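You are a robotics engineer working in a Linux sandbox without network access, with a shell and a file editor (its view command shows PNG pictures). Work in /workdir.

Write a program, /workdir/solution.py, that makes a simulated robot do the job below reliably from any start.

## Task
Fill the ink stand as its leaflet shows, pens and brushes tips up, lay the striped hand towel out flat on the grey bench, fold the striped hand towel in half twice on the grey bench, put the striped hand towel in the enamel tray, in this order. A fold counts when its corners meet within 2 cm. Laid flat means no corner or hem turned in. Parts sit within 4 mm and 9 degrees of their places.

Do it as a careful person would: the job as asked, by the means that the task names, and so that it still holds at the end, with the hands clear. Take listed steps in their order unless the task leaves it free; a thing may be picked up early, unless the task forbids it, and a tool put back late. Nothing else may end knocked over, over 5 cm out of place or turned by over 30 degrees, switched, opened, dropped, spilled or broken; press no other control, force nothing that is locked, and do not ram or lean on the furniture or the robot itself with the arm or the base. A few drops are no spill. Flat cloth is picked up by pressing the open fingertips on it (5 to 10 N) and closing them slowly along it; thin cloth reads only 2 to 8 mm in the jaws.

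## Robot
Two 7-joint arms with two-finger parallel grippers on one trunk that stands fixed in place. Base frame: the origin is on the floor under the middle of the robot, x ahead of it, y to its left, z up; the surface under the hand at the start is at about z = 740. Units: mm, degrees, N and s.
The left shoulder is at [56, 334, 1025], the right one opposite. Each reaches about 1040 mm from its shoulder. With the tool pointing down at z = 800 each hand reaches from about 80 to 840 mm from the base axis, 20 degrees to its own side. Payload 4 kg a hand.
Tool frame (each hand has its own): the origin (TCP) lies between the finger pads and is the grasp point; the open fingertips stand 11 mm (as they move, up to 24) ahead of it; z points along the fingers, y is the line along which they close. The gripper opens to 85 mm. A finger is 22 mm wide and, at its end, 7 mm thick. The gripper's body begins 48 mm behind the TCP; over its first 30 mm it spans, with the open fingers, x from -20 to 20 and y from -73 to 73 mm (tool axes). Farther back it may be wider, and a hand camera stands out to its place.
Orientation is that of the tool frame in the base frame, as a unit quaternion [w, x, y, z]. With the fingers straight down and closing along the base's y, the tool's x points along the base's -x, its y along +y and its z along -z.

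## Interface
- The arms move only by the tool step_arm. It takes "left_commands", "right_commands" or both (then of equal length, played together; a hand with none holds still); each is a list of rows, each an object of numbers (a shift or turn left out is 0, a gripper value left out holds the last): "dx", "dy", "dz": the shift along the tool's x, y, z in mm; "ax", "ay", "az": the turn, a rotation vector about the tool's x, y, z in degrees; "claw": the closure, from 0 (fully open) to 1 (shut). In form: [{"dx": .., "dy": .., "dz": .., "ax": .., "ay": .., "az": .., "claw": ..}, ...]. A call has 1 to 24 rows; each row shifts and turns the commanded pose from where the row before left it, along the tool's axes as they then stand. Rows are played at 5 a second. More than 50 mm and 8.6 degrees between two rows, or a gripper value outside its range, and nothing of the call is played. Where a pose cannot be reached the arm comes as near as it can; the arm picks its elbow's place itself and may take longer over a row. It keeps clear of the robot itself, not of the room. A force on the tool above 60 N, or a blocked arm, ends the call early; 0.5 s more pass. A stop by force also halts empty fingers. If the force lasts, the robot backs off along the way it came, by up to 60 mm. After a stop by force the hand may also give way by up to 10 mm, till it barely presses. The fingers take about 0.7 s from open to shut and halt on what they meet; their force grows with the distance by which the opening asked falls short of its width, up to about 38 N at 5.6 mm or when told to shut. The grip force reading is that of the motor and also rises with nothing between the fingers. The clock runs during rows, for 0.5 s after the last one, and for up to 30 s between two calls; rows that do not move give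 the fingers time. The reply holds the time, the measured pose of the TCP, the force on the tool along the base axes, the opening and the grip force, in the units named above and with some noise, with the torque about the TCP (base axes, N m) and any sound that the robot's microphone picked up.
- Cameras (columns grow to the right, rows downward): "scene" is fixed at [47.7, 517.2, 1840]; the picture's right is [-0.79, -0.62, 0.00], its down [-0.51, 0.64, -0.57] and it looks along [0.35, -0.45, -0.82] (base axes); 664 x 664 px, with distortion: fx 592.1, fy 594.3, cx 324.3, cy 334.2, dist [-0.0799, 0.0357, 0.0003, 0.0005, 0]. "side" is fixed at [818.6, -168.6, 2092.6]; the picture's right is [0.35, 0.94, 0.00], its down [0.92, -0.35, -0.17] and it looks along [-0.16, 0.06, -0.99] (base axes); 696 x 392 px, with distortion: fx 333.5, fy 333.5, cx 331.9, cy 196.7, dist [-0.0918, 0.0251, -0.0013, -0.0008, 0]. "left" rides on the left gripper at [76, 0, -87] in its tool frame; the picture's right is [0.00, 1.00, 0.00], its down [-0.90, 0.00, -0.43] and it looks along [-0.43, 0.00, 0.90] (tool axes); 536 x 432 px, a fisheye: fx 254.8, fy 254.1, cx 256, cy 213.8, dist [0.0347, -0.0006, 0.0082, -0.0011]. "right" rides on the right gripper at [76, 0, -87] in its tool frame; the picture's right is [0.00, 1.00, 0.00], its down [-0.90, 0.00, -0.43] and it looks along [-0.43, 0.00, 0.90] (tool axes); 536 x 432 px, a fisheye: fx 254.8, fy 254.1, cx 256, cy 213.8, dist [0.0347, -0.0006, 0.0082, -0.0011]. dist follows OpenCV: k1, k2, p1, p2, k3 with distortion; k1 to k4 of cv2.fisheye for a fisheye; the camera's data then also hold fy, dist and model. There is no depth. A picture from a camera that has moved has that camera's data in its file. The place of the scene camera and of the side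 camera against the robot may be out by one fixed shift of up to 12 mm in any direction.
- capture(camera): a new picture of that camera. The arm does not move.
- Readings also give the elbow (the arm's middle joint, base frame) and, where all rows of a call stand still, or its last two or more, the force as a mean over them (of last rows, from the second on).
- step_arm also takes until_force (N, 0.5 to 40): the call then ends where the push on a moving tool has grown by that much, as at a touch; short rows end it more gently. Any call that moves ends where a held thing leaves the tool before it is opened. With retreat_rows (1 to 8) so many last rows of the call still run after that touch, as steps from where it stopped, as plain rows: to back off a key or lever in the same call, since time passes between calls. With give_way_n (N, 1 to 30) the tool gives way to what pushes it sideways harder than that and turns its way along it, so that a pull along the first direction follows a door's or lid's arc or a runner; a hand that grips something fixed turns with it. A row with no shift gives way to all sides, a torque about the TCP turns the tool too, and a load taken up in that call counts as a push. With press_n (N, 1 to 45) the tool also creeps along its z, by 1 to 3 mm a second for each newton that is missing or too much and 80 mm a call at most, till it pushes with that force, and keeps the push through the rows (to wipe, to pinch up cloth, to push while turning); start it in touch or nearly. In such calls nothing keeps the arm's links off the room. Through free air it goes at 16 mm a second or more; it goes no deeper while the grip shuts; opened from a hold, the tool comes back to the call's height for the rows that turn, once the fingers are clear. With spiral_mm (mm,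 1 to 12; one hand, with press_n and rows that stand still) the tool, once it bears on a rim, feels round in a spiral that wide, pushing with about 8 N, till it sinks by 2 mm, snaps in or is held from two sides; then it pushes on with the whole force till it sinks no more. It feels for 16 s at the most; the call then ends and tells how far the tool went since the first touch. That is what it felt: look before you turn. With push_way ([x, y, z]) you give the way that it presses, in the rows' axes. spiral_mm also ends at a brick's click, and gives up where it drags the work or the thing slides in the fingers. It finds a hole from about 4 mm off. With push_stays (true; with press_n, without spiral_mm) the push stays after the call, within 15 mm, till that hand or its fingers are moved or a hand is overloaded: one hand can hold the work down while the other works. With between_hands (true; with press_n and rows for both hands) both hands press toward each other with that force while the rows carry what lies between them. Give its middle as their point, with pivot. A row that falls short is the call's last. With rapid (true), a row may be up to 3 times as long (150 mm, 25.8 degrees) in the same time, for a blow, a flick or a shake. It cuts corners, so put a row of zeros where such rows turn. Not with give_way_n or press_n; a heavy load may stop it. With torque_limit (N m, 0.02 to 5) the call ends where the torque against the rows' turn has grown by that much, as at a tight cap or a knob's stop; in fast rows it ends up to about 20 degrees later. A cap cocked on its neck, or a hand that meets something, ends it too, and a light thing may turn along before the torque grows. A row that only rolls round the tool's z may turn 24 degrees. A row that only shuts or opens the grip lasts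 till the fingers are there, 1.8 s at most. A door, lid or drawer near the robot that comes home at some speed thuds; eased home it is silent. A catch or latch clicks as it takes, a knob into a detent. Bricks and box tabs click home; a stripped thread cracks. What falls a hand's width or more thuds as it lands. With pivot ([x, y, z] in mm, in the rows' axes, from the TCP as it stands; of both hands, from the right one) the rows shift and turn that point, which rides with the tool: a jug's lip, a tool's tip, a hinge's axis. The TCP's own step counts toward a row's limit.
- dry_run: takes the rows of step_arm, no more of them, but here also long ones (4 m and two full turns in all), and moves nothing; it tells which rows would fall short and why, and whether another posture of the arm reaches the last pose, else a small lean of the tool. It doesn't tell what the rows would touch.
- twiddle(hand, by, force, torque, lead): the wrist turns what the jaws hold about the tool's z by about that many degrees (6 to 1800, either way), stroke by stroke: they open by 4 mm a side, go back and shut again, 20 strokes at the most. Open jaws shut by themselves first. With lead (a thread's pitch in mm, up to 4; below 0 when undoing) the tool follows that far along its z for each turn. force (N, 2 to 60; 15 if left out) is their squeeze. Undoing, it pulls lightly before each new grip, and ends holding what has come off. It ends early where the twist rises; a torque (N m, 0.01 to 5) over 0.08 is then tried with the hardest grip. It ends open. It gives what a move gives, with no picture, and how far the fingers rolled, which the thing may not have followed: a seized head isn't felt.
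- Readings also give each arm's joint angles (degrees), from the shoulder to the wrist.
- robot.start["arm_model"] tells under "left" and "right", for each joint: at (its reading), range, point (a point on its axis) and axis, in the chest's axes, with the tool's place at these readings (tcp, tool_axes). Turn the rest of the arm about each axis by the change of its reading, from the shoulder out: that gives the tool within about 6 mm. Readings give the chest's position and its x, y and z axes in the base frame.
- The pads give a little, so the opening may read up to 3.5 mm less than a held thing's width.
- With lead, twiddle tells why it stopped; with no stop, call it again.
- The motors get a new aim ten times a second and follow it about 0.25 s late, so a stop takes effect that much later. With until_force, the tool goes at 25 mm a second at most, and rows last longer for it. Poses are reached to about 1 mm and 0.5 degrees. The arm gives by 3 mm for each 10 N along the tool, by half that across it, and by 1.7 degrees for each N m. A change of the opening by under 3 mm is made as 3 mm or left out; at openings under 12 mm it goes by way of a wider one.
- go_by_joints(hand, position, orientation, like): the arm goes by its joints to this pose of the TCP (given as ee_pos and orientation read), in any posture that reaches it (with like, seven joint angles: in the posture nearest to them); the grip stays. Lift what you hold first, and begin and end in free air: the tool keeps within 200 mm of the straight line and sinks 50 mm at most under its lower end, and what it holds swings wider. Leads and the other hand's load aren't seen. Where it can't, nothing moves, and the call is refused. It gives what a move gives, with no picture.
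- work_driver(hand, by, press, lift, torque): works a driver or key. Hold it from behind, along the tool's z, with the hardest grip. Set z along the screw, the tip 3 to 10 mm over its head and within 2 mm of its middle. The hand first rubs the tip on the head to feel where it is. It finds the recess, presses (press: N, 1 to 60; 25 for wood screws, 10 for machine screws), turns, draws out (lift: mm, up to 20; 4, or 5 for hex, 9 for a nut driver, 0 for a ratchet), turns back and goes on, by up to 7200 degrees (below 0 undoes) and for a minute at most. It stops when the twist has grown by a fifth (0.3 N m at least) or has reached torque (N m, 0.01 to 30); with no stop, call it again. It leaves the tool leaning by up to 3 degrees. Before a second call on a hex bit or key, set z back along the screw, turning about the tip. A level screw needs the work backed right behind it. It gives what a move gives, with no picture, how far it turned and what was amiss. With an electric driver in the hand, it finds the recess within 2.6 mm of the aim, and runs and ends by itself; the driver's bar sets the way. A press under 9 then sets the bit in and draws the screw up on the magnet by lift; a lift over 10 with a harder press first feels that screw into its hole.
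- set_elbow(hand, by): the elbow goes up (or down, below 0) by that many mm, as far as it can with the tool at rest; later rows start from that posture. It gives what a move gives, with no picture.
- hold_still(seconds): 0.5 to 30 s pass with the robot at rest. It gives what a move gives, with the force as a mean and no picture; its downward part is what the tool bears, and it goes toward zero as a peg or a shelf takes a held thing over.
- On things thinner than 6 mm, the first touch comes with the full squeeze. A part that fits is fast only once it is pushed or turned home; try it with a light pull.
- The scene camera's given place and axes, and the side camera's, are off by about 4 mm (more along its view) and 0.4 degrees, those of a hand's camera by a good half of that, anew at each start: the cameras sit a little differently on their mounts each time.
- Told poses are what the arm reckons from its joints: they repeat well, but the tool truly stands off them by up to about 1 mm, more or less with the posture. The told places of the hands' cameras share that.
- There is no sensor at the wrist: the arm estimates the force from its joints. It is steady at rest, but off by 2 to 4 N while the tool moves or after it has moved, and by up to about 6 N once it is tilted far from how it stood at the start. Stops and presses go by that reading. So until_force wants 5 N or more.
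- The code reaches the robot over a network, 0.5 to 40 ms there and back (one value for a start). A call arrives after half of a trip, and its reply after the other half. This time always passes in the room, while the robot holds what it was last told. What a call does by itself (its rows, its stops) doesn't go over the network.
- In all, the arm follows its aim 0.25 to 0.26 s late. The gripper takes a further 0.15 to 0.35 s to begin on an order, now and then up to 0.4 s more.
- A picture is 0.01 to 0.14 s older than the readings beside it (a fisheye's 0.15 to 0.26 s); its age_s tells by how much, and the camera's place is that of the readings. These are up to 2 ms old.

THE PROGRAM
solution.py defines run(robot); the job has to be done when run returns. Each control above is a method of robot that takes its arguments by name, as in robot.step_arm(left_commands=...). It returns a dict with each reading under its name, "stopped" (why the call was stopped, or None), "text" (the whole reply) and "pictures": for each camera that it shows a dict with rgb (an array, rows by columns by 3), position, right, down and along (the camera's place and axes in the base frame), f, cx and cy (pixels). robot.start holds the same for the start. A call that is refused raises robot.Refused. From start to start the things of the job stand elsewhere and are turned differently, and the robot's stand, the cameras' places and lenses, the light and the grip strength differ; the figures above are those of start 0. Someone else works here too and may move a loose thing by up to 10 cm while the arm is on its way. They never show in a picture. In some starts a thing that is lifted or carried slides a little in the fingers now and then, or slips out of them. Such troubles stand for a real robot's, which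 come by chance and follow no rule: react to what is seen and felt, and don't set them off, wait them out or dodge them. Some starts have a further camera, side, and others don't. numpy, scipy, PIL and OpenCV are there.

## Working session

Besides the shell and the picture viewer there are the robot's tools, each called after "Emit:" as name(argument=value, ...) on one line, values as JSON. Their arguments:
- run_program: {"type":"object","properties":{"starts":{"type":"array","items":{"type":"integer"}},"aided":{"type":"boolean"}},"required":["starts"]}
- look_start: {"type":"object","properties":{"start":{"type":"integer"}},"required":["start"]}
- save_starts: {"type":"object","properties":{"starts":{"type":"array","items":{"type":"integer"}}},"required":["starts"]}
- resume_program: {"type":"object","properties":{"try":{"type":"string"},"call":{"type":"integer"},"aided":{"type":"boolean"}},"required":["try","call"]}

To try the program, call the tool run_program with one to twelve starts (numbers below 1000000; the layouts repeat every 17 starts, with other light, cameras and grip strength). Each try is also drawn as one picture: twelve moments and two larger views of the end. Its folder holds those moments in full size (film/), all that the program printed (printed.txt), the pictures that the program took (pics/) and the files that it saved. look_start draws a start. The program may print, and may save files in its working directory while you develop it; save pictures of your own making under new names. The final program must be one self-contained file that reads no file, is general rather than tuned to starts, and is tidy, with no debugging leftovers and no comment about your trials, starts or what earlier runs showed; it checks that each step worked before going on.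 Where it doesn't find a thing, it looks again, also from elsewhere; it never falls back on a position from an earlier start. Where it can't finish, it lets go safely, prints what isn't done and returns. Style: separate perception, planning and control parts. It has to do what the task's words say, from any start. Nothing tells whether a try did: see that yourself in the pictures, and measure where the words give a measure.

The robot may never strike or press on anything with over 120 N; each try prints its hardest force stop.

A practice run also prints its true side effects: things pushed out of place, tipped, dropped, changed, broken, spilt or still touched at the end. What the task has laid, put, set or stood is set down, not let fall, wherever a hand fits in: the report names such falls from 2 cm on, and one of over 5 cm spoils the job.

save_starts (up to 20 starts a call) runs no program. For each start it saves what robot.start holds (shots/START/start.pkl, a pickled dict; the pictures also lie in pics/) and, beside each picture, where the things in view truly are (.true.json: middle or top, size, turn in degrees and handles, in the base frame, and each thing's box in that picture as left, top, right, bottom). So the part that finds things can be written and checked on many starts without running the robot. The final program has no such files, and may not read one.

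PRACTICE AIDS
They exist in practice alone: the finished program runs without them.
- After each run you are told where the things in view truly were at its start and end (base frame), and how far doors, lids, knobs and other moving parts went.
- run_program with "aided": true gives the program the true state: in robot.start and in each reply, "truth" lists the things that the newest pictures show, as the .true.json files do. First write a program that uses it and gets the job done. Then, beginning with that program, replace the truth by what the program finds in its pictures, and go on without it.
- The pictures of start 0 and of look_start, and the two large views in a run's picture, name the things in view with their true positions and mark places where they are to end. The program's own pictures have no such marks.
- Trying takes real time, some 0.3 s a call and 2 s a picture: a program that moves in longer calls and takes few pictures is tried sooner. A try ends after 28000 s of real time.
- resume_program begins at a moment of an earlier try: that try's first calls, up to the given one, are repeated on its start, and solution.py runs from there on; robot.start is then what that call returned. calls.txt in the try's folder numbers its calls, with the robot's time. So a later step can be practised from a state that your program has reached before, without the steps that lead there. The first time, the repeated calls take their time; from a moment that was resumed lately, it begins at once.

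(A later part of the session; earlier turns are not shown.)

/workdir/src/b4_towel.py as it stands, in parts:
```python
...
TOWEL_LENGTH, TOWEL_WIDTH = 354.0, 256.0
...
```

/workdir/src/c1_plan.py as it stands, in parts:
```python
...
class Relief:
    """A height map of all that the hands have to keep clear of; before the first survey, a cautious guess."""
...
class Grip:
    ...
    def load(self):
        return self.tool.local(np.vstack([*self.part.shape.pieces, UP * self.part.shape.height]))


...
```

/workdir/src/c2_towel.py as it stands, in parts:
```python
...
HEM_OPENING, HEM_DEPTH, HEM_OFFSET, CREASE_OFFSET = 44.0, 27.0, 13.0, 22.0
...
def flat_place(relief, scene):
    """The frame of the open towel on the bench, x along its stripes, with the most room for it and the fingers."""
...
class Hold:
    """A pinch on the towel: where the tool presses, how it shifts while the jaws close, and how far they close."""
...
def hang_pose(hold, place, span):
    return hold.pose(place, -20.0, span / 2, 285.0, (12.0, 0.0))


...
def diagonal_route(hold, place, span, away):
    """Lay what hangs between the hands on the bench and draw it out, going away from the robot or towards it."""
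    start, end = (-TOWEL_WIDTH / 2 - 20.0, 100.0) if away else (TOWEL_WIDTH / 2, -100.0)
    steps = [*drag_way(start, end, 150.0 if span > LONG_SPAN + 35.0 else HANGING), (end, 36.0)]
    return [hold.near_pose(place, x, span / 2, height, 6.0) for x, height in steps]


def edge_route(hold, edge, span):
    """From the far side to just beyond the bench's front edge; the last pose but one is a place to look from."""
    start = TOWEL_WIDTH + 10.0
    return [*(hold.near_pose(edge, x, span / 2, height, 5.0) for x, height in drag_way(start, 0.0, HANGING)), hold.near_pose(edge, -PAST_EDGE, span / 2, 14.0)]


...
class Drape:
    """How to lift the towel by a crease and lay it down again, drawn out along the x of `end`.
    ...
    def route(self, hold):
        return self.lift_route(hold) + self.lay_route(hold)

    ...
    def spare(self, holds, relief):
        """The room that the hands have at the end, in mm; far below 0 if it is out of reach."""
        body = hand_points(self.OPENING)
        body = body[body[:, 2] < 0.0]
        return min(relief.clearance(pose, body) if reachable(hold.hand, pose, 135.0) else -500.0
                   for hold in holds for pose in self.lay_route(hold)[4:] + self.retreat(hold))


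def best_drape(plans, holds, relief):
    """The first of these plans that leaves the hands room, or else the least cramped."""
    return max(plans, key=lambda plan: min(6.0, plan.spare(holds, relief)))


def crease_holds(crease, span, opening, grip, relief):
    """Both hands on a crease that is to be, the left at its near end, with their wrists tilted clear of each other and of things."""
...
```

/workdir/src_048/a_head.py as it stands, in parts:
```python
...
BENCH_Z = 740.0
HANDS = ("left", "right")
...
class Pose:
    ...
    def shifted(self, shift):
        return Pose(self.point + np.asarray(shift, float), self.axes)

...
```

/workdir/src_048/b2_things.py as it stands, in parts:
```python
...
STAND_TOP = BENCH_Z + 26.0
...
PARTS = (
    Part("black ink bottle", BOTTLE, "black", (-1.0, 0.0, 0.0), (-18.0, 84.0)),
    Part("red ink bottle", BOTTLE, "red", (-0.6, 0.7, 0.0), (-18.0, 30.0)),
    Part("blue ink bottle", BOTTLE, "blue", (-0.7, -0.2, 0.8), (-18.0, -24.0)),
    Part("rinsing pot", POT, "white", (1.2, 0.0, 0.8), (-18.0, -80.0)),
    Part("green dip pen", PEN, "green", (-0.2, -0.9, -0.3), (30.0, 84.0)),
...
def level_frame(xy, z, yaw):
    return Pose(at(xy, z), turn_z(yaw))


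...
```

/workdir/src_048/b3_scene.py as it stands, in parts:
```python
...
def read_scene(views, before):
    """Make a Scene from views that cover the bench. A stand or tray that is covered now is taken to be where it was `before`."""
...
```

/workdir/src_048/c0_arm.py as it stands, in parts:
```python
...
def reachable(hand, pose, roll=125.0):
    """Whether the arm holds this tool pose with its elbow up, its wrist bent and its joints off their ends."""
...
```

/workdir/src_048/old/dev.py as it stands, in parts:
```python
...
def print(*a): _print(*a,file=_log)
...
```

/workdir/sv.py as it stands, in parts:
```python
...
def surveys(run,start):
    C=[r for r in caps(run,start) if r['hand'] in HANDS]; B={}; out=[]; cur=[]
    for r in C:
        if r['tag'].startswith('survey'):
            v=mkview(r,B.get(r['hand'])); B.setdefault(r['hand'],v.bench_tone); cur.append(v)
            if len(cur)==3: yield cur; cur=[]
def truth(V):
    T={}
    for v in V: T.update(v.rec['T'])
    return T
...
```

```bash
cd /workdir && cat src/c2_towel.py src/d_hands.py
```

```text
# --------------------------------------------------------------------------------------
# Planning: the towel
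# --------------------------------------------------------------------------------------

HEM_OPENING, HEM_DEPTH, HEM_OFFSET, CREASE_OFFSET = 44.0, 27.0, 13.0, 22.0
LONG_SPAN, HANGING = TOWEL_LENGTH - 2 * HEM_OFFSET, 200.0
PAST_EDGE, EDGE_CLEARANCE, EDGE_LEAN = 20.0, 45.0, 32.0
RIDGE_OPENING, RIDGE_INSET = 78.0, 16.0
TWO_LAYER_GRIP, FOUR_LAYER_GRIP = 3.3, 5.8


def tip_pose(point, facing, lean=(0.0, 0.0)):
    """The tool pose that has the closed fingertips at a point."""
    axes = tool_axes(facing, lean)
    return Pose(np.asarray(point, float) - axes[:, 2] * FINGER_REACH, axes)


def tip_of(pose):
    return pose.place(UP * FINGER_REACH)


def flat_place(relief, scene):
    """The frame of the open towel on the bench, x along its stripes, with the most room for it and the fingers."""
    shares = np.linspace(-0.5, 0.5, 15)
    sides = [(grid([-0.5], shares), 9.0), (grid([0.5], shares), 30.0), (grid(shares, [-0.5, 0.5]), 14.0)]
    rim = np.vstack([points for points, _ in sides]) * [TOWEL_WIDTH, TOWEL_LENGTH]
    wanted = np.concatenate([np.full(len(points), room) for points, room in sides])
    middles = grid(scene.front + TOWEL_WIDTH / 2 + np.arange(4.0, 90.0, 3.0), scene.stand.point[1] + np.arange(-150.0, 200.0, 4.0))
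    best = None
    for yaw in np.arange(-16.0, 16.1, 2.0):
        spare = relief.plan.values(relief.room, middles[:, None] + rim @ turn_z(yaw)[:2, :2].T) - wanted
        scores = -np.log(np.exp(-spare / 6.0).sum(1)) * 6.0 - 0.15 * abs(yaw)
        if best is None or scores.max() > best[0]:
            best = scores.max(), level_frame(middles[scores.argmax()], BENCH_Z, yaw)
    return best[1]


@dataclass
class Hold:
    """A pinch on the towel: where the tool presses, how it shifts while the jaws close, and how far they close."""
    hand: str
    tool: Pose
    opening: float
    shift: np.ndarray
    camera_inward: bool = True
    corner: Corner = None
    tilt: float = 0.0
    grip: float = 0.0

    def pose(self, frame, x, y, height, lean=(0.0, 0.0)):
        """The tool over a point of a frame with its jaws closing along x; y, also of the lean, is towards the hand's own side."""
        side = SIDE[self.hand]
        axes = frame.axes @ turn([0.0, lean[0], 0.0]) @ tool_axes(-90.0 * side * (1.0 if self.camera_inward else -1.0), (0.0, side * (lean[1] + self.tilt)))
        return Pose(frame.place([x, y * side, height]) - axes[:, 2] * FINGER_REACH, axes)

    def near_pose(self, frame, x, y, height, lean=0.0):
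        """Close to the robot the wrist has to lean ahead: as little as will do."""
        poses = [self.pose(frame, x, y, height, (more, 0.0)) for more in np.arange(lean, max(lean, 44.0) + 1.0, 2.0)]
        return next((pose for pose in poses if reachable(self.hand, pose.shifted([-6.0, 0.0, 0.0]), 180.0)), poses[-1])


def pinch_pose(hand, point, facing, opening, relief, scene):
    """A tool with both open fingertips just over the ground, leaning only about the line of its jaws; None if there is none."""
    floor = scene.floor_under(point)
    for tilt in (0.0, 7.0, -7.0, 14.0, -14.0, 21.0, -21.0):
        tool = tip_pose(at(point - way(facing) * 0.3 * tilt, floor + 5.0 + 0.2 * abs(tilt)), facing, way(facing) * tilt)
        fingers = tool.place(box_points((-4, -opening / 2 - 5, FINGER_REACH), (4, opening / 2 + 5, FINGER_REACH)))
        if reachable(hand, tool, 130.0) and fingers[:, 0].min() > scene.front and relief.clearance(tool, hand_points(opening + 2.0)) > 2.0:
            return tool
    return None


def corner_holds(hand, corner, relief, scene, other_way=False):
    """At a corner, closing across its long hem. Where little of it lies free, the outer finger sweeps it up from the bench."""
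    depth, shift = (HEM_DEPTH, 0.0) if (corner.free > 46.0) != other_way else (HEM_DEPTH - 13.0, HEM_OPENING / 2)
    point, holds = corner.inside(HEM_OFFSET, depth), []
    for inward in (True, False):
        tool = pinch_pose(hand, point, heading(corner.long * (1.0 if inward else -1.0)), HEM_OPENING, relief, scene)
        if tool is not None:
            holds.append(Hold(hand, tool, HEM_OPENING, corner.short * shift, inward, corner))
    return holds


def plain_holds(hand, point, relief, scene):
    """From above on whatever lies there, with the jaws turned any way."""
    pointing = heading(at(point, 0.0) - shoulder(hand))
    tools = [pinch_pose(hand, point, pointing + turned, HEM_OPENING, relief, scene) for turned in (0.0, 45.0, -45.0, 90.0, -90.0)]
    return [Hold(hand, tool, HEM_OPENING, np.zeros(2)) for tool in tools if tool is not None][:1]


def sliding_poses(hand, start, goal, facing, relief):
    """Closed fingertips over two points of the bench, turned alike and as near to `facing` as may be; None if there are none."""
    for lean in (0.0, 10.0, 20.0):
        for turned in (0.0, 45.0, -45.0, 90.0, -90.0, 135.0, -135.0, 180.0):
            poses = [tip_pose(at(point, BENCH_Z + 6.0), facing + turned, (lean, 0.0)) for point in (start, goal)]
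            if all(reachable(hand, pose, 130.0) and relief.clearance(pose, hand_points(0.0)) > 2.0 for pose in poses):
                return poses
    return None


def sweeping_poses(hand, corner, facing, relief):
    """From the towel out over a corner, as far as there is room."""
    choices = (sliding_poses(hand, corner.inside(55.0, 55.0), corner.inside(end, end), facing, relief) for end in (-4.0, 4.0, 12.0))
    return next((poses for poses in choices if poses is not None), None)


def hands_apart(first, second):
    """The least distance between two hands at these tool poses."""
    points = hand_points(HEM_OPENING)
    return float(np.linalg.norm(first.place(points)[:, None] - second.place(points), axis=-1).min())


def raise_route(hold, place, tool):
    """Up from where the tool is, till the towel hangs free from one hand."""
    start = place.local(tip_of(tool))
    return [hold.pose(place, 0.4 * start[0], 0.5 * start[1] * SIDE[hold.hand], 230.0, (0.0, 10.0)),
            hold.pose(place, -5.0, -190.0, 465.0, (0.0, 30.0))]


def draw_route(hold, place):
    """Down towards the hand's own side, so that the towel trails out on the bench."""
    return [hold.pose(place, -5.0, -170.0, 400.0, (0.0, 30.0)), hold.pose(place, 10.0, 255.0, 62.0, (0.0, 10.0))]


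def hang_pose(hold, place, span):
    return hold.pose(place, -20.0, span / 2, 285.0, (12.0, 0.0))


def drag_way(start, end, length):
    """Distances and heights for the hands: down till what hangs from them lands at `start`, then round it towards `end`."""
    arc = [way(angle) * length * [np.sign(end - start), 1.0] + [start, 0.0] for angle in (90.0, 68.0, 48.0, 28.0)]
    return [(start, length + 40.0), *arc]


def diagonal_route(hold, place, span, away):
    """Lay what hangs between the hands on the bench and draw it out, going away from the robot or towards it."""
    start, end = (-TOWEL_WIDTH / 2 - 20.0, 100.0) if away else (TOWEL_WIDTH / 2, -100.0)
    steps = [*drag_way(start, end, 150.0 if span > LONG_SPAN + 35.0 else HANGING), (end, 36.0)]
    return [hold.near_pose(place, x, span / 2, height, 6.0) for x, height in steps]


def edge_route(hold, edge, span):
    """From the far side to just beyond the bench's front edge; the last pose but one is a place to look from."""
    start = TOWEL_WIDTH + 10.0
    return [*(hold.near_pose(edge, x, span / 2, height, 5.0) for x, height in drag_way(start, 0.0, HANGING)), hold.near_pose(edge, -PAST_EDGE, span / 2, 14.0)]


def second_places(anchor, held, diagonal_end, corners, tips):
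    """Where the other end of the held long hem may be: corners, then mere tips, the likeliest first.

    Failing that the far end will do, unless the towel has just been laid down by that diagonal.
    """
    def beyond(point):
        return distance(point, held) > TOWEL_LENGTH + 4.0

    def fits(corner):
        return distance(corner.point, held) > 265.0 if anchor is None else corner.striped != anchor.striped and distance(corner.point, held) > 180.0

    corners = [corner for corner in corners if corner.score > 0.5 and corner.height < 16.0 and fits(corner)]
    corners.sort(key=lambda corner: beyond(corner.point) - corner_merit(corner))
    tips = [tip for tip in tips if distance(tip, held) > 220.0]
    if diagonal_end is None:
        return corners, sorted(tips, key=lambda tip: -distance(tip, held))[:2]
    across = way(heading(diagonal_end - held) + 90.0)

    def aside(point):
        return abs((point - held[:2]) @ across)

    return ([corner for corner in corners if aside(corner.point) > 70.0 and not beyond(corner.point)],
            sorted((tip for tip in tips if aside(tip) > 70.0), key=lambda tip: -aside(tip))[:2])


def hem_to_lay_anew(frame, found, better):
    """The ends of the better long hem of an open towel, or of the worse. One that is turned in is taken farther along."""
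    far, near = (((x, 1) in found) + ((x, -1) in found) for x in (1, -1))
    x, ends = 1 if far == near or (far > near) == better else -1, []
    for y in (1, -1):
        end = corner_of(frame, x, y)
        end.point, end.striped = found[x, y].point if (x, y) in found else end.inside(36.0, 0.0), y > 0
        ends.append(end)
    return ends


@dataclass
class Drape:
    """How to lift the towel by a crease and lay it down again, drawn out along the x of `end`.

    `start` and `end` are frames with their origin between the hands, which are `span` apart along y; `length` hangs
    below them. The lower hem is sunk by `sink` beyond an `edge` and drawn over it, so that it cannot tuck under.
    """
    start: Pose
    end: Pose
    span: float
    length: float
    lean: float
    edge: Pose
    sink: float

    OPENING = 22.0

    def low(self, hold):
        """The height of the fingertips' middle when the lower one is just over the ground."""
        return 4.0 + (self.OPENING / 2 + 7.0) * np.sin(np.radians(self.lean)) + 0.1 * abs(hold.tilt)

    def lift_route(self, hold):
        """Up till the towel hangs free, and round to beyond the edge."""
        shift, swing = self.edge.place([-EDGE_CLEARANCE, 0.0, 0.0]) - self.start.point, wrap(self.edge.yaw - self.start.yaw)
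        return [hold.pose(level_frame(self.start.point + shift * share, self.edge.point[2], self.start.yaw + swing * share),
                          0.0, self.span / 2, self.length + 42.0, (EDGE_LEAN * share, 0.0)) for share in np.linspace(0.0, 1.0, 9)]

    def lay_route(self, hold):
        half, low, radius = self.span / 2, self.low(hold), self.length - self.sink
        arc = [(-EDGE_CLEARANCE, radius), (0.0, radius), *(way(angle) * radius for angle in (60.0, 35.0))]
        ending = [(-20.0, low + 14.0, self.lean), (0.0, low, self.lean)]
        return [*(hold.pose(self.edge, x, half, height, (EDGE_LEAN, 0.0)) for x, height in arc),
                *(hold.pose(self.end, x, half, height, (lean, 0.0)) for x, height, lean in ending)]

    def route(self, hold):
        return self.lift_route(hold) + self.lay_route(hold)

    def retreat(self, hold):
        """Off the cloth along the fingers without lifting it, then up."""
        lean = self.lean
        ahead, up = np.sin(np.radians(lean)) * 36.0, np.cos(np.radians(lean)) * 24.0
        return [hold.pose(self.end, ahead, self.span / 2, self.low(hold) + up, (0.8 * lean, 0.0)),
                hold.pose(self.end, 1.2 * ahead, self.span / 2, self.low(hold) + 75.0, (0.5 * lean, 0.0))]

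    def spare(self, holds, relief):
        """The room that the hands have at the end, in mm; far below 0 if it is out of reach."""
        body = hand_points(self.OPENING)
        body = body[body[:, 2] < 0.0]
        return min(relief.clearance(pose, body) if reachable(hold.hand, pose, 135.0) else -500.0
                   for hold in holds for pose in self.lay_route(hold)[4:] + self.retreat(hold))


def best_drape(plans, holds, relief):
    """The first of these plans that leaves the hands room, or else the least cramped."""
    return max(plans, key=lambda plan: min(6.0, plan.spare(holds, relief)))


def crease_holds(crease, span, opening, grip, relief):
    """Both hands on a crease that is to be, the left at its near end, with their wrists tilted clear of each other and of things."""
    body = hand_points(opening)
    body = body[body[:, 2] < 0.0]

    def hold_at(hand, tilt):
        hold = Hold(hand, None, opening, np.zeros(2), hand == "left", None, tilt, grip)
        hold.tool = hold.pose(crease, 0.0, span / 2, 5.0 + 0.1 * abs(tilt))
        return hold

    def merit(holds):
        room = min(relief.clearance(hold.tool, body) if reachable(hold.hand, hold.tool) else -500.0 for hold in holds)
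        return min(room, hands_apart(*(hold.tool for hold in holds)) - 18.0, 8.0) - 0.05 * sum(abs(hold.tilt) for hold in holds)

    return max(([hold_at("left", left), hold_at("right", right)] for left in (0.0, 7.0, 14.0, 21.0) for right in (0.0, 7.0, -7.0, -14.0)), key=merit)


def trailing_pose(frame, x, height, lean=0.0):
    """The fingertips over the x of a frame, the jaws closing across it and the camera looking back."""
    axes = frame.axes @ turn([0.0, lean, 0.0]) @ tool_axes(180.0)
    return Pose(frame.place([x, 0.0, height]) - axes[:, 2] * FINGER_REACH, axes)


def leading_end(packet):
    """Where to pinch a ridge into the folded towel's right end, as a frame with x pointing out of that end."""
    return level_frame(packet.frame.place([packet.depth / 2 - TOWEL_WIDTH / 4 - 2.0, RIDGE_INSET - packet.breadth / 2, 0.0]), BENCH_Z, packet.frame.yaw - 90.0)


def tray_routes(start, tray):
    """Ways to draw the folded towel over the tray's side and across it. It stays low, for hanging free it would curl up."""
    middle = level_frame(tray.point, TRAY_FLOOR, wrap(tray.yaw, 180.0) - 90.0)
    end, routes = TRAY_SIZE[1] / 2 - RIDGE_INSET - 7.0, []
    for aside in sorted((-25.0, 0.0, 25.0), key=lambda aside: abs(aside - middle.local(start.point)[1])):
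        across = middle.shifted(middle.axes[:, 1] * aside)
        before = np.clip(across.local(start.point)[0] + 50.0, -135.0, -95.0)
        steps = [(before, 62.0, -20.0), (-70.0, 62.0, -20.0), (25.0, 52.0, -15.0), (end, 30.0, -5.0), (end, 12.0, 0.0)]
        routes.append([trailing_pose(start, 0.0, 56.0, -16.0), *(trailing_pose(across, *step) for step in steps)])
    return routes
# --------------------------------------------------------------------------------------
# Control: the arms
# --------------------------------------------------------------------------------------

class Hands:
    """Plays paths of tool poses on the arms and keeps track of the commanded poses."""

    ROWS_PER_CALL = 24

    def __init__(self, robot):
        self.robot = robot
        self.reading = robot.start
        self.arms = {hand: Arm(robot.start, hand) for hand in HANDS}
        self.aim = {hand: self.pose(hand) for hand in HANDS}

    def pose(self, hand):
        w, x, y, z = self.reading[hand + "_orientation"]
        return Pose(np.array(self.reading[hand + "_ee_pos"], float), Rotation.from_quat([x, y, z, w]).as_matrix())

    def joints(self, hand):
        return np.array(self.reading[hand + "_joint angles"], float)

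    def opening(self, hand):
        return float(self.reading[hand + "_gripper_width"])

    def grip_force(self, hand):
        return float(self.reading[hand + "_grasp_force"])

    def picture(self, camera):
        return self.robot.capture(camera=camera)["pictures"][camera]

    def rest(self, seconds=0.5):
        self.reading = {**self.reading, **self.robot.hold_still(seconds=seconds)}

    def forget_press(self, hands):
        """After a press the commanded pose is not known; in free air it is the measured one."""
        for hand in hands:
            self.aim[hand] = Pose(self.pose(hand).point, self.aim[hand].axes)

    def swing(self, hand, goal, joints):
        """Go by the joints into a posture, in as many parts as keep each near a straight line; tell whether it got there."""
        arm, first = self.arms[hand], self.joints(hand)
        bulge = np.linalg.norm(arm.links((first + joints) / 2)[0].point - (self.aim[hand].point + goal.point) / 2)
        parts = 1 + int(np.sqrt(bulge / 95.0))
        for part in range(1, parts + 1):
            like = first + (joints - first) * part / parts
            pose = goal if part == parts else arm.links(like)[0]
            x, y, z, w = Rotation.from_matrix(pose.axes).as_quat().tolist()
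            try:
                reply = self.robot.go_by_joints(hand=hand, position=pose.point.tolist(), orientation=[w, x, y, z], like=like.tolist())
            except self.robot.Refused:
                return False
            self.reading = {**self.reading, **reply}
            self.aim[hand] = self.pose(hand)
            if reply["stopped"]:
                return False
        return True

    def play(self, paths, openings=None, **options):
        """Play one pose per row for each hand in `paths`; return why it stopped, or None."""
        length = len(next(iter(paths.values())))
        for first in range(0, length, self.ROWS_PER_CALL):
            commands = {}
            for hand, path in paths.items():
                rows = []
                for index in range(first, min(length, first + self.ROWS_PER_CALL)):
                    last, pose = self.aim[hand], path[index]
                    swing = Rotation.from_matrix(last.axes.T @ pose.axes).as_rotvec(degrees=True)
                    row = dict(zip(("dx", "dy", "dz", "ax", "ay", "az"), map(float, [*last.local(pose.point), *swing])))
                    if openings is not None:
                        row["claw"] = float(np.clip(1.0 - openings[index] / 85.0, 0.0, 1.0))
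                    rows.append(row)
                    self.aim[hand] = pose
                commands[hand + "_commands"] = rows
            self.reading = self.robot.step_arm(**commands, **options)
            stopped = self.reading["stopped"] or ("out of reach" if "out of reach" in self.reading["text"] else None)
            for hand in paths:
                if stopped:
                    self.aim[hand] = self.pose(hand)
                elif "press_n" in options:
                    self.aim[hand] = Pose(self.pose(hand).point, self.aim[hand].axes)
            if stopped:
                return stopped
        return None

    def follow(self, routes, step=45.0, opening=None, **options):
        """Go through waypoints in straight lines; the hands pass theirs at the same time."""
        paths = {hand: [] for hand in routes}
        last = dict(self.aim)
        for waypoints in zip(*routes.values()):
            goals = dict(zip(routes, waypoints))
            rows = max(rows_needed(hand, last[hand], goals[hand], step) for hand in routes)
            for hand in routes:
                paths[hand] += line_of(hand, last[hand], goals[hand], rows)
            last.update(goals)
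        length = len(next(iter(paths.values())))
        return self.play(paths, None if opening is None else [opening] * length, **options)

    def move(self, hand, *waypoints, **options):
        return self.follow({hand: waypoints}, **options)

    def stay(self, hands, rows, opening=None, **options):
        paths = {hand: [self.aim[hand]] * rows for hand in hands}
        return self.play(paths, None if opening is None else [opening] * rows, **options)
```

```bash
cd /workdir && cat > k11.py <<'EOF'
# static check for undefined names
import ast, builtins, sys, symtable
src=open('solution.py').read()
top=symtable.symtable(src,'s','exec')
glob={s.get_name() for s in top.get_symbols() if s.is_assigned() or s.is_imported() or s.is_namespace()}|set(dir(builtins))|{'SPY'}
def walk(t):
    for s in t.get_symbols():
        if s.is_global() and s.is_referenced() and s.get_name() not in glob: print('undefined',s.get_name(),'in',t.get_name(),t.get_lineno())
    for c in t.get_children(): walk(c)
walk(top)
tree=ast.parse(src)
defs={n.name for n in ast.walk(tree) if isinstance(n,(ast.FunctionDef,ast.ClassDef))}
used={n.id for n in ast.walk(tree) if isinstance(n,ast.Name) and isinstance(n.ctx,ast.Load)}|{n.attr for n in ast.walk(tree) if isinstance(n,ast.Attribute) and isinstance(n.ctx,ast.Load)}
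print('unused defs',sorted(d for d in defs-used if not d.startswith('__')))
consts={n.id for st in tree.body if isinstance(st,ast.Assign) for t in st.targets for n in ast.walk(t) if isinstance(n,ast.Name)}
print('unused consts',sorted(consts-used))
attrs={n.attr for n in ast.walk(tree) if isinstance(n,ast.Attribute) and isinstance(n.ctx,ast.Load)}
stored={n.attr for n in ast.walk(tree) if isinstance(n,ast.Attribute) and isinstance(n.ctx,ast.Store)}|defs|{n.id for c in ast.walk(tree) if isinstance(c,ast.ClassDef) for st in c.body if isinstance(st,(ast.Assign,ast.AnnAssign)) for n in ast.walk(st) if isinstance(n,ast.Name) and isinstance(n.ctx,ast.Store)}
import numpy as np, cv2
from scipy import ndimage
from scipy.spatial.transform import Rotation
known=set(dir(np))|set(dir(np.ndarray))|set(dir(cv2))|set(dir(ndimage))|set(dir(Rotation))|set(dir(dict))|set(dir(list))|set(dir(str))|set(dir(np.linalg))|set(dir(set))
print('odd attrs',sorted(attrs-stored-known))
EOF
python3 k11.py; cat k6.py | head -40; cat tl.py
```

```text
unused defs []
unused consts []
odd attrs ['_getframe', 'basename', 'co_name', 'f_code', 'f_locals', 'findall', 'format_exc', 'fun', 'getcwd', 'go_by_joints', 'hold_still', 'path', 'time', 'x']
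from sv import *
D=pickle.load(open('v/surv.pkl','rb'))
import time
for st in (0,1,2,3,4,7,8,10,11,12,13,14,16,26):
    V=next(surveys(D[st],st)); S=read_scene(V,None); T=truth(V); out=[]; t0=time.time()
    if S.stand is None: t=T['ink stand']; S.stand=level_frame(t['centre'],STAND_TOP,t['yaw']+90)
    S.towel=None
    for p in PARTS:
        t=T.get(p.name)
        if not t: continue
        c=np.array(t['centre'],float)
        if p.shape is PEN: f=lying_frame(c[:2]+way(t['yaw']+90)*75,764,t['yaw']-90)
        elif t['tilt']<5: f=level_frame(c,c[2]-27,t['yaw'])
        else: continue
        R=Relief(S,without=p); f,g,then=plan_pick(p,f,S,R)
        out.append('%s:%s%s%s'%(p.colour[:2],g and g.hand[0],then,'' if g is None or p.shape is PEN or abs(g.tool.axes[2,2])>.99 else '/tilt'))
        S.seated.add(p)
    print(st,*out,'%.1fs'%(time.time()-t0))
import glob,pickle,json,os,sys,re
from PIL import Image
for _f in ['a_head']+sorted(os.path.basename(f)[:-3] for f in glob.glob('/workdir/src/[bc][0-9]*.py')): exec(compile(open('/workdir/src/%s.py'%_f).read(),_f,'exec'))
np.set_printoptions(precision=2,suppress=True,linewidth=220)
def caps(run,start):
    d='/workdir/runs/%03d_start%d/'%(run,start)
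    P=sorted(f for f in glob.glob(d+'pics/*.png') if '/000_' not in f); C=sorted(glob.glob(d+'cap*.pkl'),key=lambda f:int(re.findall(r'cap(\d+)',f)[0]))
    P=sorted(P,key=lambda f:int(os.path.basename(f).split('_')[0]))[-len(C):] if C else []
    out=[]
    for p,c in zip(P,C):
        r=pickle.load(open(c,'rb')); r['file']=p; r['hand']=p.split('_')[-1][:-4]; r['n']=int(re.findall(r'cap(\d+)',c)[0]); r['T']={t['name']:t for t in r['truth'] or []}; out.append(r)
    return out
def mkview(r,bench=None,mount=None):
    pic=json.load(open(r['file'].replace('.png','.json'))); pic['rgb']=np.array(Image.open(r['file']).convert('RGB')); h=r['hand']
    w,x,y,z=r[h+'_orientation']
    v=View(pic,Pose(np.array(r[h+'_ee_pos']),Rotation.from_quat([x,y,z,w]).as_matrix()),r[h+'_gripper_width'],r.get('mount') if mount is None else mount,r.get('bench') if bench is None else bench); v.rec=r; return v
def views(run,start,want=None):
    B={}; out=[]
    for r in caps(run,start):
        if r['hand'] not in HANDS: continue
        if want and r['hand'] in B and not want(r): continue
        v=mkview(r,B.get(r['hand'])); B.setdefault(r['hand'],v.bench_tone)
        if not want or want(r): out.append(v)
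    return out
def tone_rgb(t):
    g=t[...,0]-(t[...,1]+t[...,2])/3; return np.uint8(np.clip(np.exp(np.stack([g+t[...,1],g,g+t[...,2]],-1))*125,0,255))
def show(ims,out='/workdir/v/a.png',cols=4,flip=False):
    ims=[i[::-1,::-1] if flip else i for i in ims]
    h=max(i.shape[0] for i in ims); w=max(i.shape[1] for i in ims); W=np.zeros((h*((len(ims)+cols-1)//cols),w*cols,3),np.uint8)
    for k,i in enumerate(ims): W[k//cols*h:k//cols*h+i.shape[0],k%cols*w:k%cols*w+i.shape[1]]=i
    Image.fromarray(W).save(out)
S13=[0,1,2,3,4,7,8,10,12,13,14,16]
def rawview(png,opening=85.0):
    pic=json.load(open(png.replace('.png','.json'))); pic['rgb']=np.array(Image.open(png).convert('RGB'))
    C=np.array([pic['right'],pic['down'],pic['along']]).T; M=np.array([[0,1,0],[-.9026,0,-.4305],[-.4305,0,.9026]]).T; R=C@M.T
    return View(pic,Pose(np.array(pic['position'])-R@CAMERA_MOUNT,R),opening)
def draw(C,corners,truth=None,size=None):
    im=np.ascontiguousarray(tone_rgb(C.plan.tones)); P=C.plan; q=lambda p:tuple(int(round(a)) for a in P.cells(p))
    for p in C.outline()[::2]: im[q(p)[1],q(p)[0]]=(255,255,0)
    for c in corners:
        col=(255,0,0) if c.striped else (0,200,0)
        cv2.line(im,q(c.point),q(c.point+c.long*40),col,2); cv2.line(im,q(c.point),q(c.point+c.short*20),col,2)
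    if truth is not None:
        for i,p in enumerate(truth): cv2.circle(im,q(C.view.on_level(C.view.project(np.array(p)),P.z)),4,[(255,0,0),(0,160,0),(255,0,255),(0,0,0)][i],1)
    im=np.ascontiguousarray(im[::-1,::-1]); H,W=im.shape[:2]
    for c in corners: u,v=q(c.point); cv2.putText(im,'%d h%d'%(c.score*100,c.height),(W-u+5,H-v-5),0,0.45,(255,255,0),1)
    return im
```

```bash
cd /workdir && cat src/c0_arm.py src/b3_scene.py
```

```text
# --------------------------------------------------------------------------------------
# Planning: the arms' paths and postures
# --------------------------------------------------------------------------------------

UPPER_ARM, FOREARM, HAND_LENGTH = 421.0, 314.0, 309.0


def shoulder(hand):
    return np.array([60.0, 335.0 * SIDE[hand], 1025.0])


def wrist_roll(hand, pose):
    """How far the camera is turned from the way the arm points."""
    pointing = heading(pose.point - pose.axes[:, 2] * HAND_LENGTH - shoulder(hand))
    return abs(facing_and_lean(hand, pose.axes)[0] - pointing)


def swivel_axes(hand, span):
    """Across the line from shoulder to wrist: the way up, and the way outward."""
    top = unit(UP - unit(span) * unit(span)[2])
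    return np.array([top, SIDE[hand] * np.cross(top, unit(span))])


def upper_arm(hand, span, swivel):
    """The line from shoulder to elbow, with the elbow swung outward by `swivel`."""
    cos = np.clip((UPPER_ARM ** 2 + span @ span - FOREARM ** 2) / (2 * UPPER_ARM * np.linalg.norm(span)), -1.0, 1.0)
    return UPPER_ARM * (unit(span) * cos + way(swivel) @ swivel_axes(hand, span) * np.sqrt(1.0 - cos ** 2))


def reachable(hand, pose, roll=125.0):
    """Whether the arm holds this tool pose with its elbow up, its wrist bent and its joints off their ends."""
    span = pose.point - pose.axes[:, 2] * HAND_LENGTH - shoulder(hand)
    if not 262.0 < np.linalg.norm(span) < 715.0 or wrist_roll(hand, pose) > roll:
        return False
    for swivel in (20.0, -15.0, 45.0):
        upper = upper_arm(hand, span, swivel)
        hinge = np.cross(span - upper, pose.axes[:, 2])
        if (24.0 < angle_between(span - upper, pose.axes[:, 2]) < 110.0 and angle_between(hinge, np.cross(upper, span)) < 115.0
                and angle_between(hinge, -pose.axes[:, 1]) < 148.0):
            return True
    return False


def line_of(hand, start, end, rows):
    """Tool poses on the way from one to another, with the roll kept inside the wrist's range."""
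    first, last = facing_and_lean(hand, start.axes), facing_and_lean(hand, end.axes)
    poses = []
    for share in np.arange(1, rows + 1) / rows:
        angles = first + (last - first) * share
        poses.append(Pose(start.point + (end.point - start.point) * share, tool_axes(angles[0], angles[1:])))
    return poses


def rows_needed(hand, start, end, step):
    change = facing_and_lean(hand, end.axes) - facing_and_lean(hand, start.axes)
    swing = np.hypot(abs(change[0]) + 0.5 * np.linalg.norm(change[1:]), np.linalg.norm(change[1:]))
    return int(max(1, np.ceil(np.linalg.norm(end.point - start.point) / step), np.ceil(swing / 8.0)))


def path_through(hand, poses, step=45.0):
    """One pose per row, from the first of these poses through the others."""
    return [pose for start, end in zip(poses, poses[1:]) for pose in line_of(hand, start, end, rows_needed(hand, start, end, step))]


class Arm:
    """An arm's kinematics. The robot follows rows with the least joint motion, so its elbow drifts."""

    def __init__(self, start, hand):
        model = start["arm_model"][hand]
        chest = Pose(np.array(start["chest position"], float), np.array(start["chest axes"], float).T)
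        self.hand, self.told, self.limits = hand, np.array(model["at"], float), np.array(model["range"], float)
        self.points, self.axes = chest.place(model["point"]), np.array(model["axis"], float) @ chest.axes.T
        self.tool = Pose(chest.place(model["tcp"]), chest.axes @ np.array(model["tool_axes"], float).T)

    def links(self, joints):
        """The tool's pose, and a point on each joint's axis with its direction."""
        frame, points, axes = Pose(np.zeros(3), np.eye(3)), [], []
        for point, axis, swing in zip(self.points, self.axes, turn(self.axes * (joints - self.told)[:, None])):
            points.append(frame.place(point))
            axes.append(frame.axes @ axis)
            frame = Pose(frame.place(point - swing @ point), frame.axes @ swing)
        return Pose(frame.place(self.tool.point), frame.axes @ self.tool.axes), np.array(points), np.array(axes)

    def followed(self, joints, goal):
        """The joints after a short move of the tool to `goal`."""
        for _ in range(3):
            tool, points, axes = self.links(joints)
            jacobian = np.vstack([np.cross(axes, tool.point - points).T / 1000.0, axes.T])
            miss = np.r_[(goal.point - tool.point) / 1000.0, Rotation.from_matrix(goal.axes @ tool.axes.T).as_rotvec()]
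            joints = joints + np.degrees(jacobian.T @ np.linalg.solve(jacobian @ jacobian.T + 1e-4 * np.eye(6), miss))
        return joints

    def posture(self, pose, swivel):
        """The joints for a tool pose, with the elbow swung outward by `swivel`."""
        span = pose.point - pose.axes[:, 2] * HAND_LENGTH - self.points[1]
        upper = upper_arm(self.hand, span, swivel)
        wanted = [UP, upper, span - upper, pose.axes[:, 2], pose.axes[:, 0]]
        joints = np.zeros(7)
        joints[1::2] = [angle_between(*wanted[index:index + 2]) for index in range(3)]
        for index in range(4):
            tool, points, axes = self.links(joints)
            now, goal, axis = (points[3] - points[1], points[5] - points[3], tool.axes[:, 2], tool.axes[:, 0])[index], wanted[index + 1], axes[2 * index]
            joints[2 * index] = heading([now @ goal - (now @ axis) * (goal @ axis), np.cross(now, goal) @ axis])
        return self.followed(joints, pose)

    def strain(self, joints, path, wall):
        """How near a path comes to the joints' ends, the wall or a straight wrist. Under 0 it is easy, from 10 on it would fail."""
        worst = -10.0
        for pose in path:
            joints = self.followed(joints, pose)
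            tool, points, _ = self.links(joints)
            swivel = heading(swivel_axes(self.hand, points[5] - points[1]) @ (points[3] - points[1]))
            slack = np.minimum(joints - self.limits[:, 0], self.limits[:, 1] - joints) * [0.4, 1.0, 0.4, 2.0, 0.4, 2.0, 0.4]
            worst = max(worst, 11.0 - slack.min(), 0.25 * (wall + 125.0 - points[3, 1]), 0.25 * (abs(swivel - 15.0) - 38.0),
                        0.9 * (16.0 - joints[5]), 3.0 * np.linalg.norm(tool.point - pose.point) - 10.0)
            if worst > 40.0:
                break
        return float(worst)

    def best_posture(self, joints, path, wall):
        """The posture at the first pose of a path from which it goes best, and its strain; nearer to `joints` is better."""
        postures = [self.posture(path[0], swivel) for swivel in (20.0, 5.0, 35.0, -10.0, 48.0, -22.0)]
        strains = [self.strain(posture, path, wall) for posture in postures]
        best = np.argmin([max(strain, -3.0) + 0.02 * abs(posture - joints).max() + 0.2 * index
                          for index, (strain, posture) in enumerate(zip(strains, postures))])
        return postures[best], strains[best]


@dataclass
class Scene:
    """What is known of the bench: from a survey, and from closer looks since."""
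    plan: Plan
    bench: np.ndarray
    bare: np.ndarray
    front: float
    leaflet: Pose
    behind: np.ndarray
    stand: Pose
    board: Pose
    board_size: np.ndarray
    tray: Pose
    towel: np.ndarray = None
    spots: dict = field(default_factory=dict)
    seated: set = field(default_factory=set)

    def resample(self, mask, plan):
        return self.plan.values(mask, plan.xy) > 0.5

    def furniture(self, plan, tray=True):
        """Mask in another plan of all that cannot be the towel on the bench."""
        mask = ~self.resample(self.bench & ~self.behind, plan)
        if self.board is not None:
            mask |= plan.inside(footprint(self.board, self.board_size + 4.0)) & ~coloured(plan, "stripe") & (plan.tones[..., 2] < -0.15)
        if tray and self.tray is not None:
            mask |= plan.inside(footprint(self.tray, TRAY_SIZE + 14.0))
        return mask

    def floor_under(self, xy):
        for frame, size, z in ((self.stand, STAND_SIZE, STAND_TOP), (self.board, self.board_size, BOARD_TOP), (self.tray, TRAY_SIZE, TRAY_FLOOR)):
            if frame is not None and (np.abs(frame.local(at(xy, 0.0))[:2]) < size / 2).all():
                return z
        return BENCH_Z

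    def towel_middle(self):
        return None if self.towel is None else self.plan.xy[self.towel].mean(0)

    def towel_seen(self, cloth):
        """Where the towel lay before, the bench is bare now."""
        if self.towel is not None:
            self.bare |= grown(self.towel, 8) & self.bench
        mask = cloth.plan.values(cloth.mask, self.plan.xy) > 0.5
        self.towel = mask if mask.any() else None

    def towel_moved(self, place):
        """Till it is seen again, the towel is taken to lie about a place."""
        if self.towel is not None:
            self.bare |= grown(self.towel, 8) & self.bench
        self.towel = self.plan.inside(footprint(place, (200.0, 260.0)))

    def seat_of(self, part, turned=0.0):
        return level_frame(self.stand.place(at(part.seat, 0.0)), SEAT_Z, self.stand.yaw + turned)


SURVEY_LOW, SURVEY_HIGH = (150.0, -860.0), (1000.0, 580.0)


def find_bench(plan, before):
    """The mask of the bench's top and the x of its front edge, which things may hide in part."""
    grey = opened(closed(coloured(plan, "bench"), 2), 6)
    bench = hull_of(blobs(grey, 1)[0]) if before is None else grown(before.bench, 4)
    columns = (grey & bench).any(0) & (np.abs(plan.xy[0, :, 1] - plan.xy[bench][:, 1].mean()) < 450.0)
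    front = float(np.percentile(plan.xy[(grey & bench)[:, columns].argmax(0), 0, 0], 30))
    return (bench if before is None else before.bench) & (plan.xy[..., 0] >= front), front


def read_scene(views, before):
    """Make a Scene from views that cover the bench. A stand or tray that is covered now is taken to be where it was `before`."""
    plan = Plan(views, SURVEY_LOW, SURVEY_HIGH, BENCH_Z + 20.0, 2.0)
    ground = Plan(views, SURVEY_LOW, SURVEY_HIGH, BENCH_Z, 2.0)
    bench, front = find_bench(ground, before)
    leaflet, behind = find_leaflet(plan)
    board, board_size = find_board(plan)
    shaded = (np.abs(plan.tones[..., 1:]) < 0.06).all(-1) & (plan.tones[..., 0] < 0.15) & (plan.tones[..., 0] > -0.4)
    scene = Scene(plan, bench, closed(shaded & plan.seen, 3) & bench, front, leaflet, behind, find_stand(plan, behind),
                  board, board_size, find_tray(plan, behind | ~grown(bench, 20)))
    if before is not None:
        scene.stand, scene.tray, scene.seated = scene.stand or before.stand, scene.tray or before.tray, before.seated
    scene.towel = find_towel(plan, scene.furniture(plan))
    for part in PARTS:
        if part not in scene.seated:
            scene.spots[part] = loose_spots(part, views, scene, SURVEY_LOW, SURVEY_HIGH)
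    return scene


def loose_spots(part, views, scene, low, high):
    """Places on the bench where a part may be; those on the stand or the towel come last."""
    spots = part_spots(part, views, low, high, lambda plan: ~scene.resample(shrunk(scene.bench, 5) & ~scene.behind, plan))
    inner = shrunk(scene.towel, 8) if scene.towel is not None else np.zeros_like(scene.bench)

    def doubt(spot):
        return (scene.floor_under(spot) == STAND_TOP) + float(scene.plan.values(inner, spot))

    return sorted(spots, key=doubt)


def shows_seated(view, scene, part):
    """Whether the part shows where its seat would put it."""
    seat = scene.seat_of(part)
    if part.shape is POT:
        found = fit_pot([view], seat.point[:2], (SEAT_Z,))
        return found is not None and distance(found.point, seat.point) < 5.0
    points = np.outer(np.arange(60.0, 101.0, 4.0), UP) if part.shape is PEN else ring_points(6.0, BOTTLE.height)
    pixels = view.project(seat.place(points))
    light, red, blue = view.sample(view.tones, pixels).T
    if part.colour == "black":
        return bool(np.mean((np.abs(red - 0.03) < 0.1) & (light < 0.0)) > 0.7)
    return bool(view.sample(grown(coloured(view, part.colour), 1).astype(np.float32), pixels).mean() > 0.6)
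```

```bash
cd /workdir && cat > k12.py <<'EOF'
from sv import *
D=pickle.load(open('v/surv.pkl','rb'))
import time
for st in (0,1,2,3,4,7,8,10,11,12,13,14,16,26):
    V=next(surveys(D[st],st)); S=read_scene(V,None); T=truth(V); t0=time.time()
    if S.stand is None: t=T['ink stand']; S.stand=level_frame(t['centre'],STAND_TOP,t['yaw']+90)
    S.towel=None; S.seated=set(PARTS); S.spots={}
    S.bare=S.bench.copy()
    R=Relief(S,towel=False); P=flat_place(R,S); E=level_frame((S.front,P.point[1]),BENCH_Z,0.0)
    out=[]
    for h in HANDS:
      for inward in (True,False):
        H=Hold(h,None,44,np.zeros(2),inward)
        f=lambda ps:''.join('.' if reachable(h,p,180) else 'X' for p in ps)
        out.append('%s%d %s %s %s %s'%(h[0],inward,f(edge_route(H,E,328)),f(diagonal_route(H,P,400,True)),f(diagonal_route(H,P,400,False)),f([hang_pose(H,P,328),hang_pose(H,P,435)])))
    H=Hold('right',None,44,np.zeros(2),True)
    crease=level_frame(P.point,BENCH_Z,P.yaw+90); span=TOWEL_WIDTH-2*HEM_OFFSET; holds=crease_holds(crease,span,44,0,R); depth=177
    plan=best_drape([Drape(crease,E.shifted([depth+a,0,0]),span-2,depth-14,l,E,63) for l in (40.,34.,28.,22.,15.) for a in (6.,-6.)],holds,R)
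    print(st,int(S.front),P.point[:2].astype(int),int(P.yaw),*out,'|',[h.tilt for h in holds],plan.lean,int(plan.spare(holds,R)),[''.join('.' if reachable(h.hand,p,180) else 'X' for p in plan.route(h)) for h in holds])
EOF
python3 k12.py
```

```text
0 254 [404 -28] 0 l1 ...... ...... ...... .. l0 ...... ...... ...... .. r1 ...... ...... ...... .. r0 ...... ...... ...... .. | [0.0, 0.0] 40.0 24 ['...............', '...............']
1 198 [ 345 -145] -2 l1 ...... ...... ...... .. l0 ...... ...... ...... .. r1 ...... ...... ...... .. r0 ...... ...... ...... .. | [0.0, 0.0] 40.0 24 ['...............', '...............']
2 196 [ 352 -107] 2 l1 ...... ...... ...... .. l0 ...... ...... ...... .. r1 ...... ...... ...... .. r0 ...... ...... ...... .. | [0.0, 0.0] 40.0 24 ['...............', '...............']
3 200 [ 347 -115] 2 l1 ...... ...... ...... .. l0 ...... ...... ...... .. r1 ...... ...... ...... .. r0 ...... ...... ...... .. | [0.0, 0.0] 40.0 24 ['...............', '...............']
4 252 [ 405 -102] -2 l1 ...... ...... ...... .. l0 ...... ...... ...... .. r1 ...... ...... ...... .. r0 ...... ...... ...... .. | [0.0, 0.0] 40.0 24 ['...............', '...............']
7 202 [ 355 -205] 0 l1 ...... ...... ...... .. l0 ...... ...... ...... .. r1 ...... ...... ...... .. r0 ...... ...... ...... .. | [0.0, 0.0] 40.0 24 ['...............', '...............']
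8 300 [ 450 -104] 0 l1 ...... ...... ...... .. l0 ...... ...... ...... .. r1 ...... ...... ...... .. r0 ...... ...... ...... .. | [0.0, 0.0] 40.0 24 ['...............', '...............']
10 196 [ 340 -117] -2 l1 ...... ...... ...... .. l0 ...... ...... ...... .. r1 ...... ...... ...... .. r0 ...... ...... ...... .. | [0.0, 0.0] 40.0 24 ['...............', '...............']
11 194 [ 344 -103] 0 l1 ...... ...... ...... .. l0 ...... ...... ...... .. r1 ...... ...... ...... .. r0 ...... ...... ...... .. | [0.0, 0.0] 40.0 24 ['...............', '...............']
12 242 [ 383 -149] 0 l1 ...... ...... ...... .. l0 ...... ...... ...... .. r1 ...... ...... ...... .. r0 ...... ...... ...... .. | [0.0, 0.0] 40.0 24 ['...............', '...............']
13 198 [ 357 -139] 0 l1 ...... ...... ...... .. l0 ...... ...... ...... .. r1 ...... ...... ...... .. r0 ...... ...... ...... .. | [0.0, 0.0] 40.0 24 ['...............', '...............']
14 196 [ 340 -107] 2 l1 ...... ...... ...... .. l0 ...... ...... ...... .. r1 ...... ...... ...... .. r0 ...... ...... ...... .. | [0.0, 0.0] 40.0 24 ['...............', '...............']
16 204 [378 -99] -2 l1 ...... ...... ...... .. l0 ...... ...... ...... .. r1 ...... ...... ...... .. r0 ...... ...... ...... .. | [0.0, 0.0] 40.0 24 ['...............', '...............']
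26 198 [ 345 -182] -2 l1 ...... ...... ...... .. l0 ...... ...... ...... .. r1 ...... ...... ...... .. r0 ...... ...... ...... .. | [0.0, 0.0] 40.0 24 ['...............', '...............']
```

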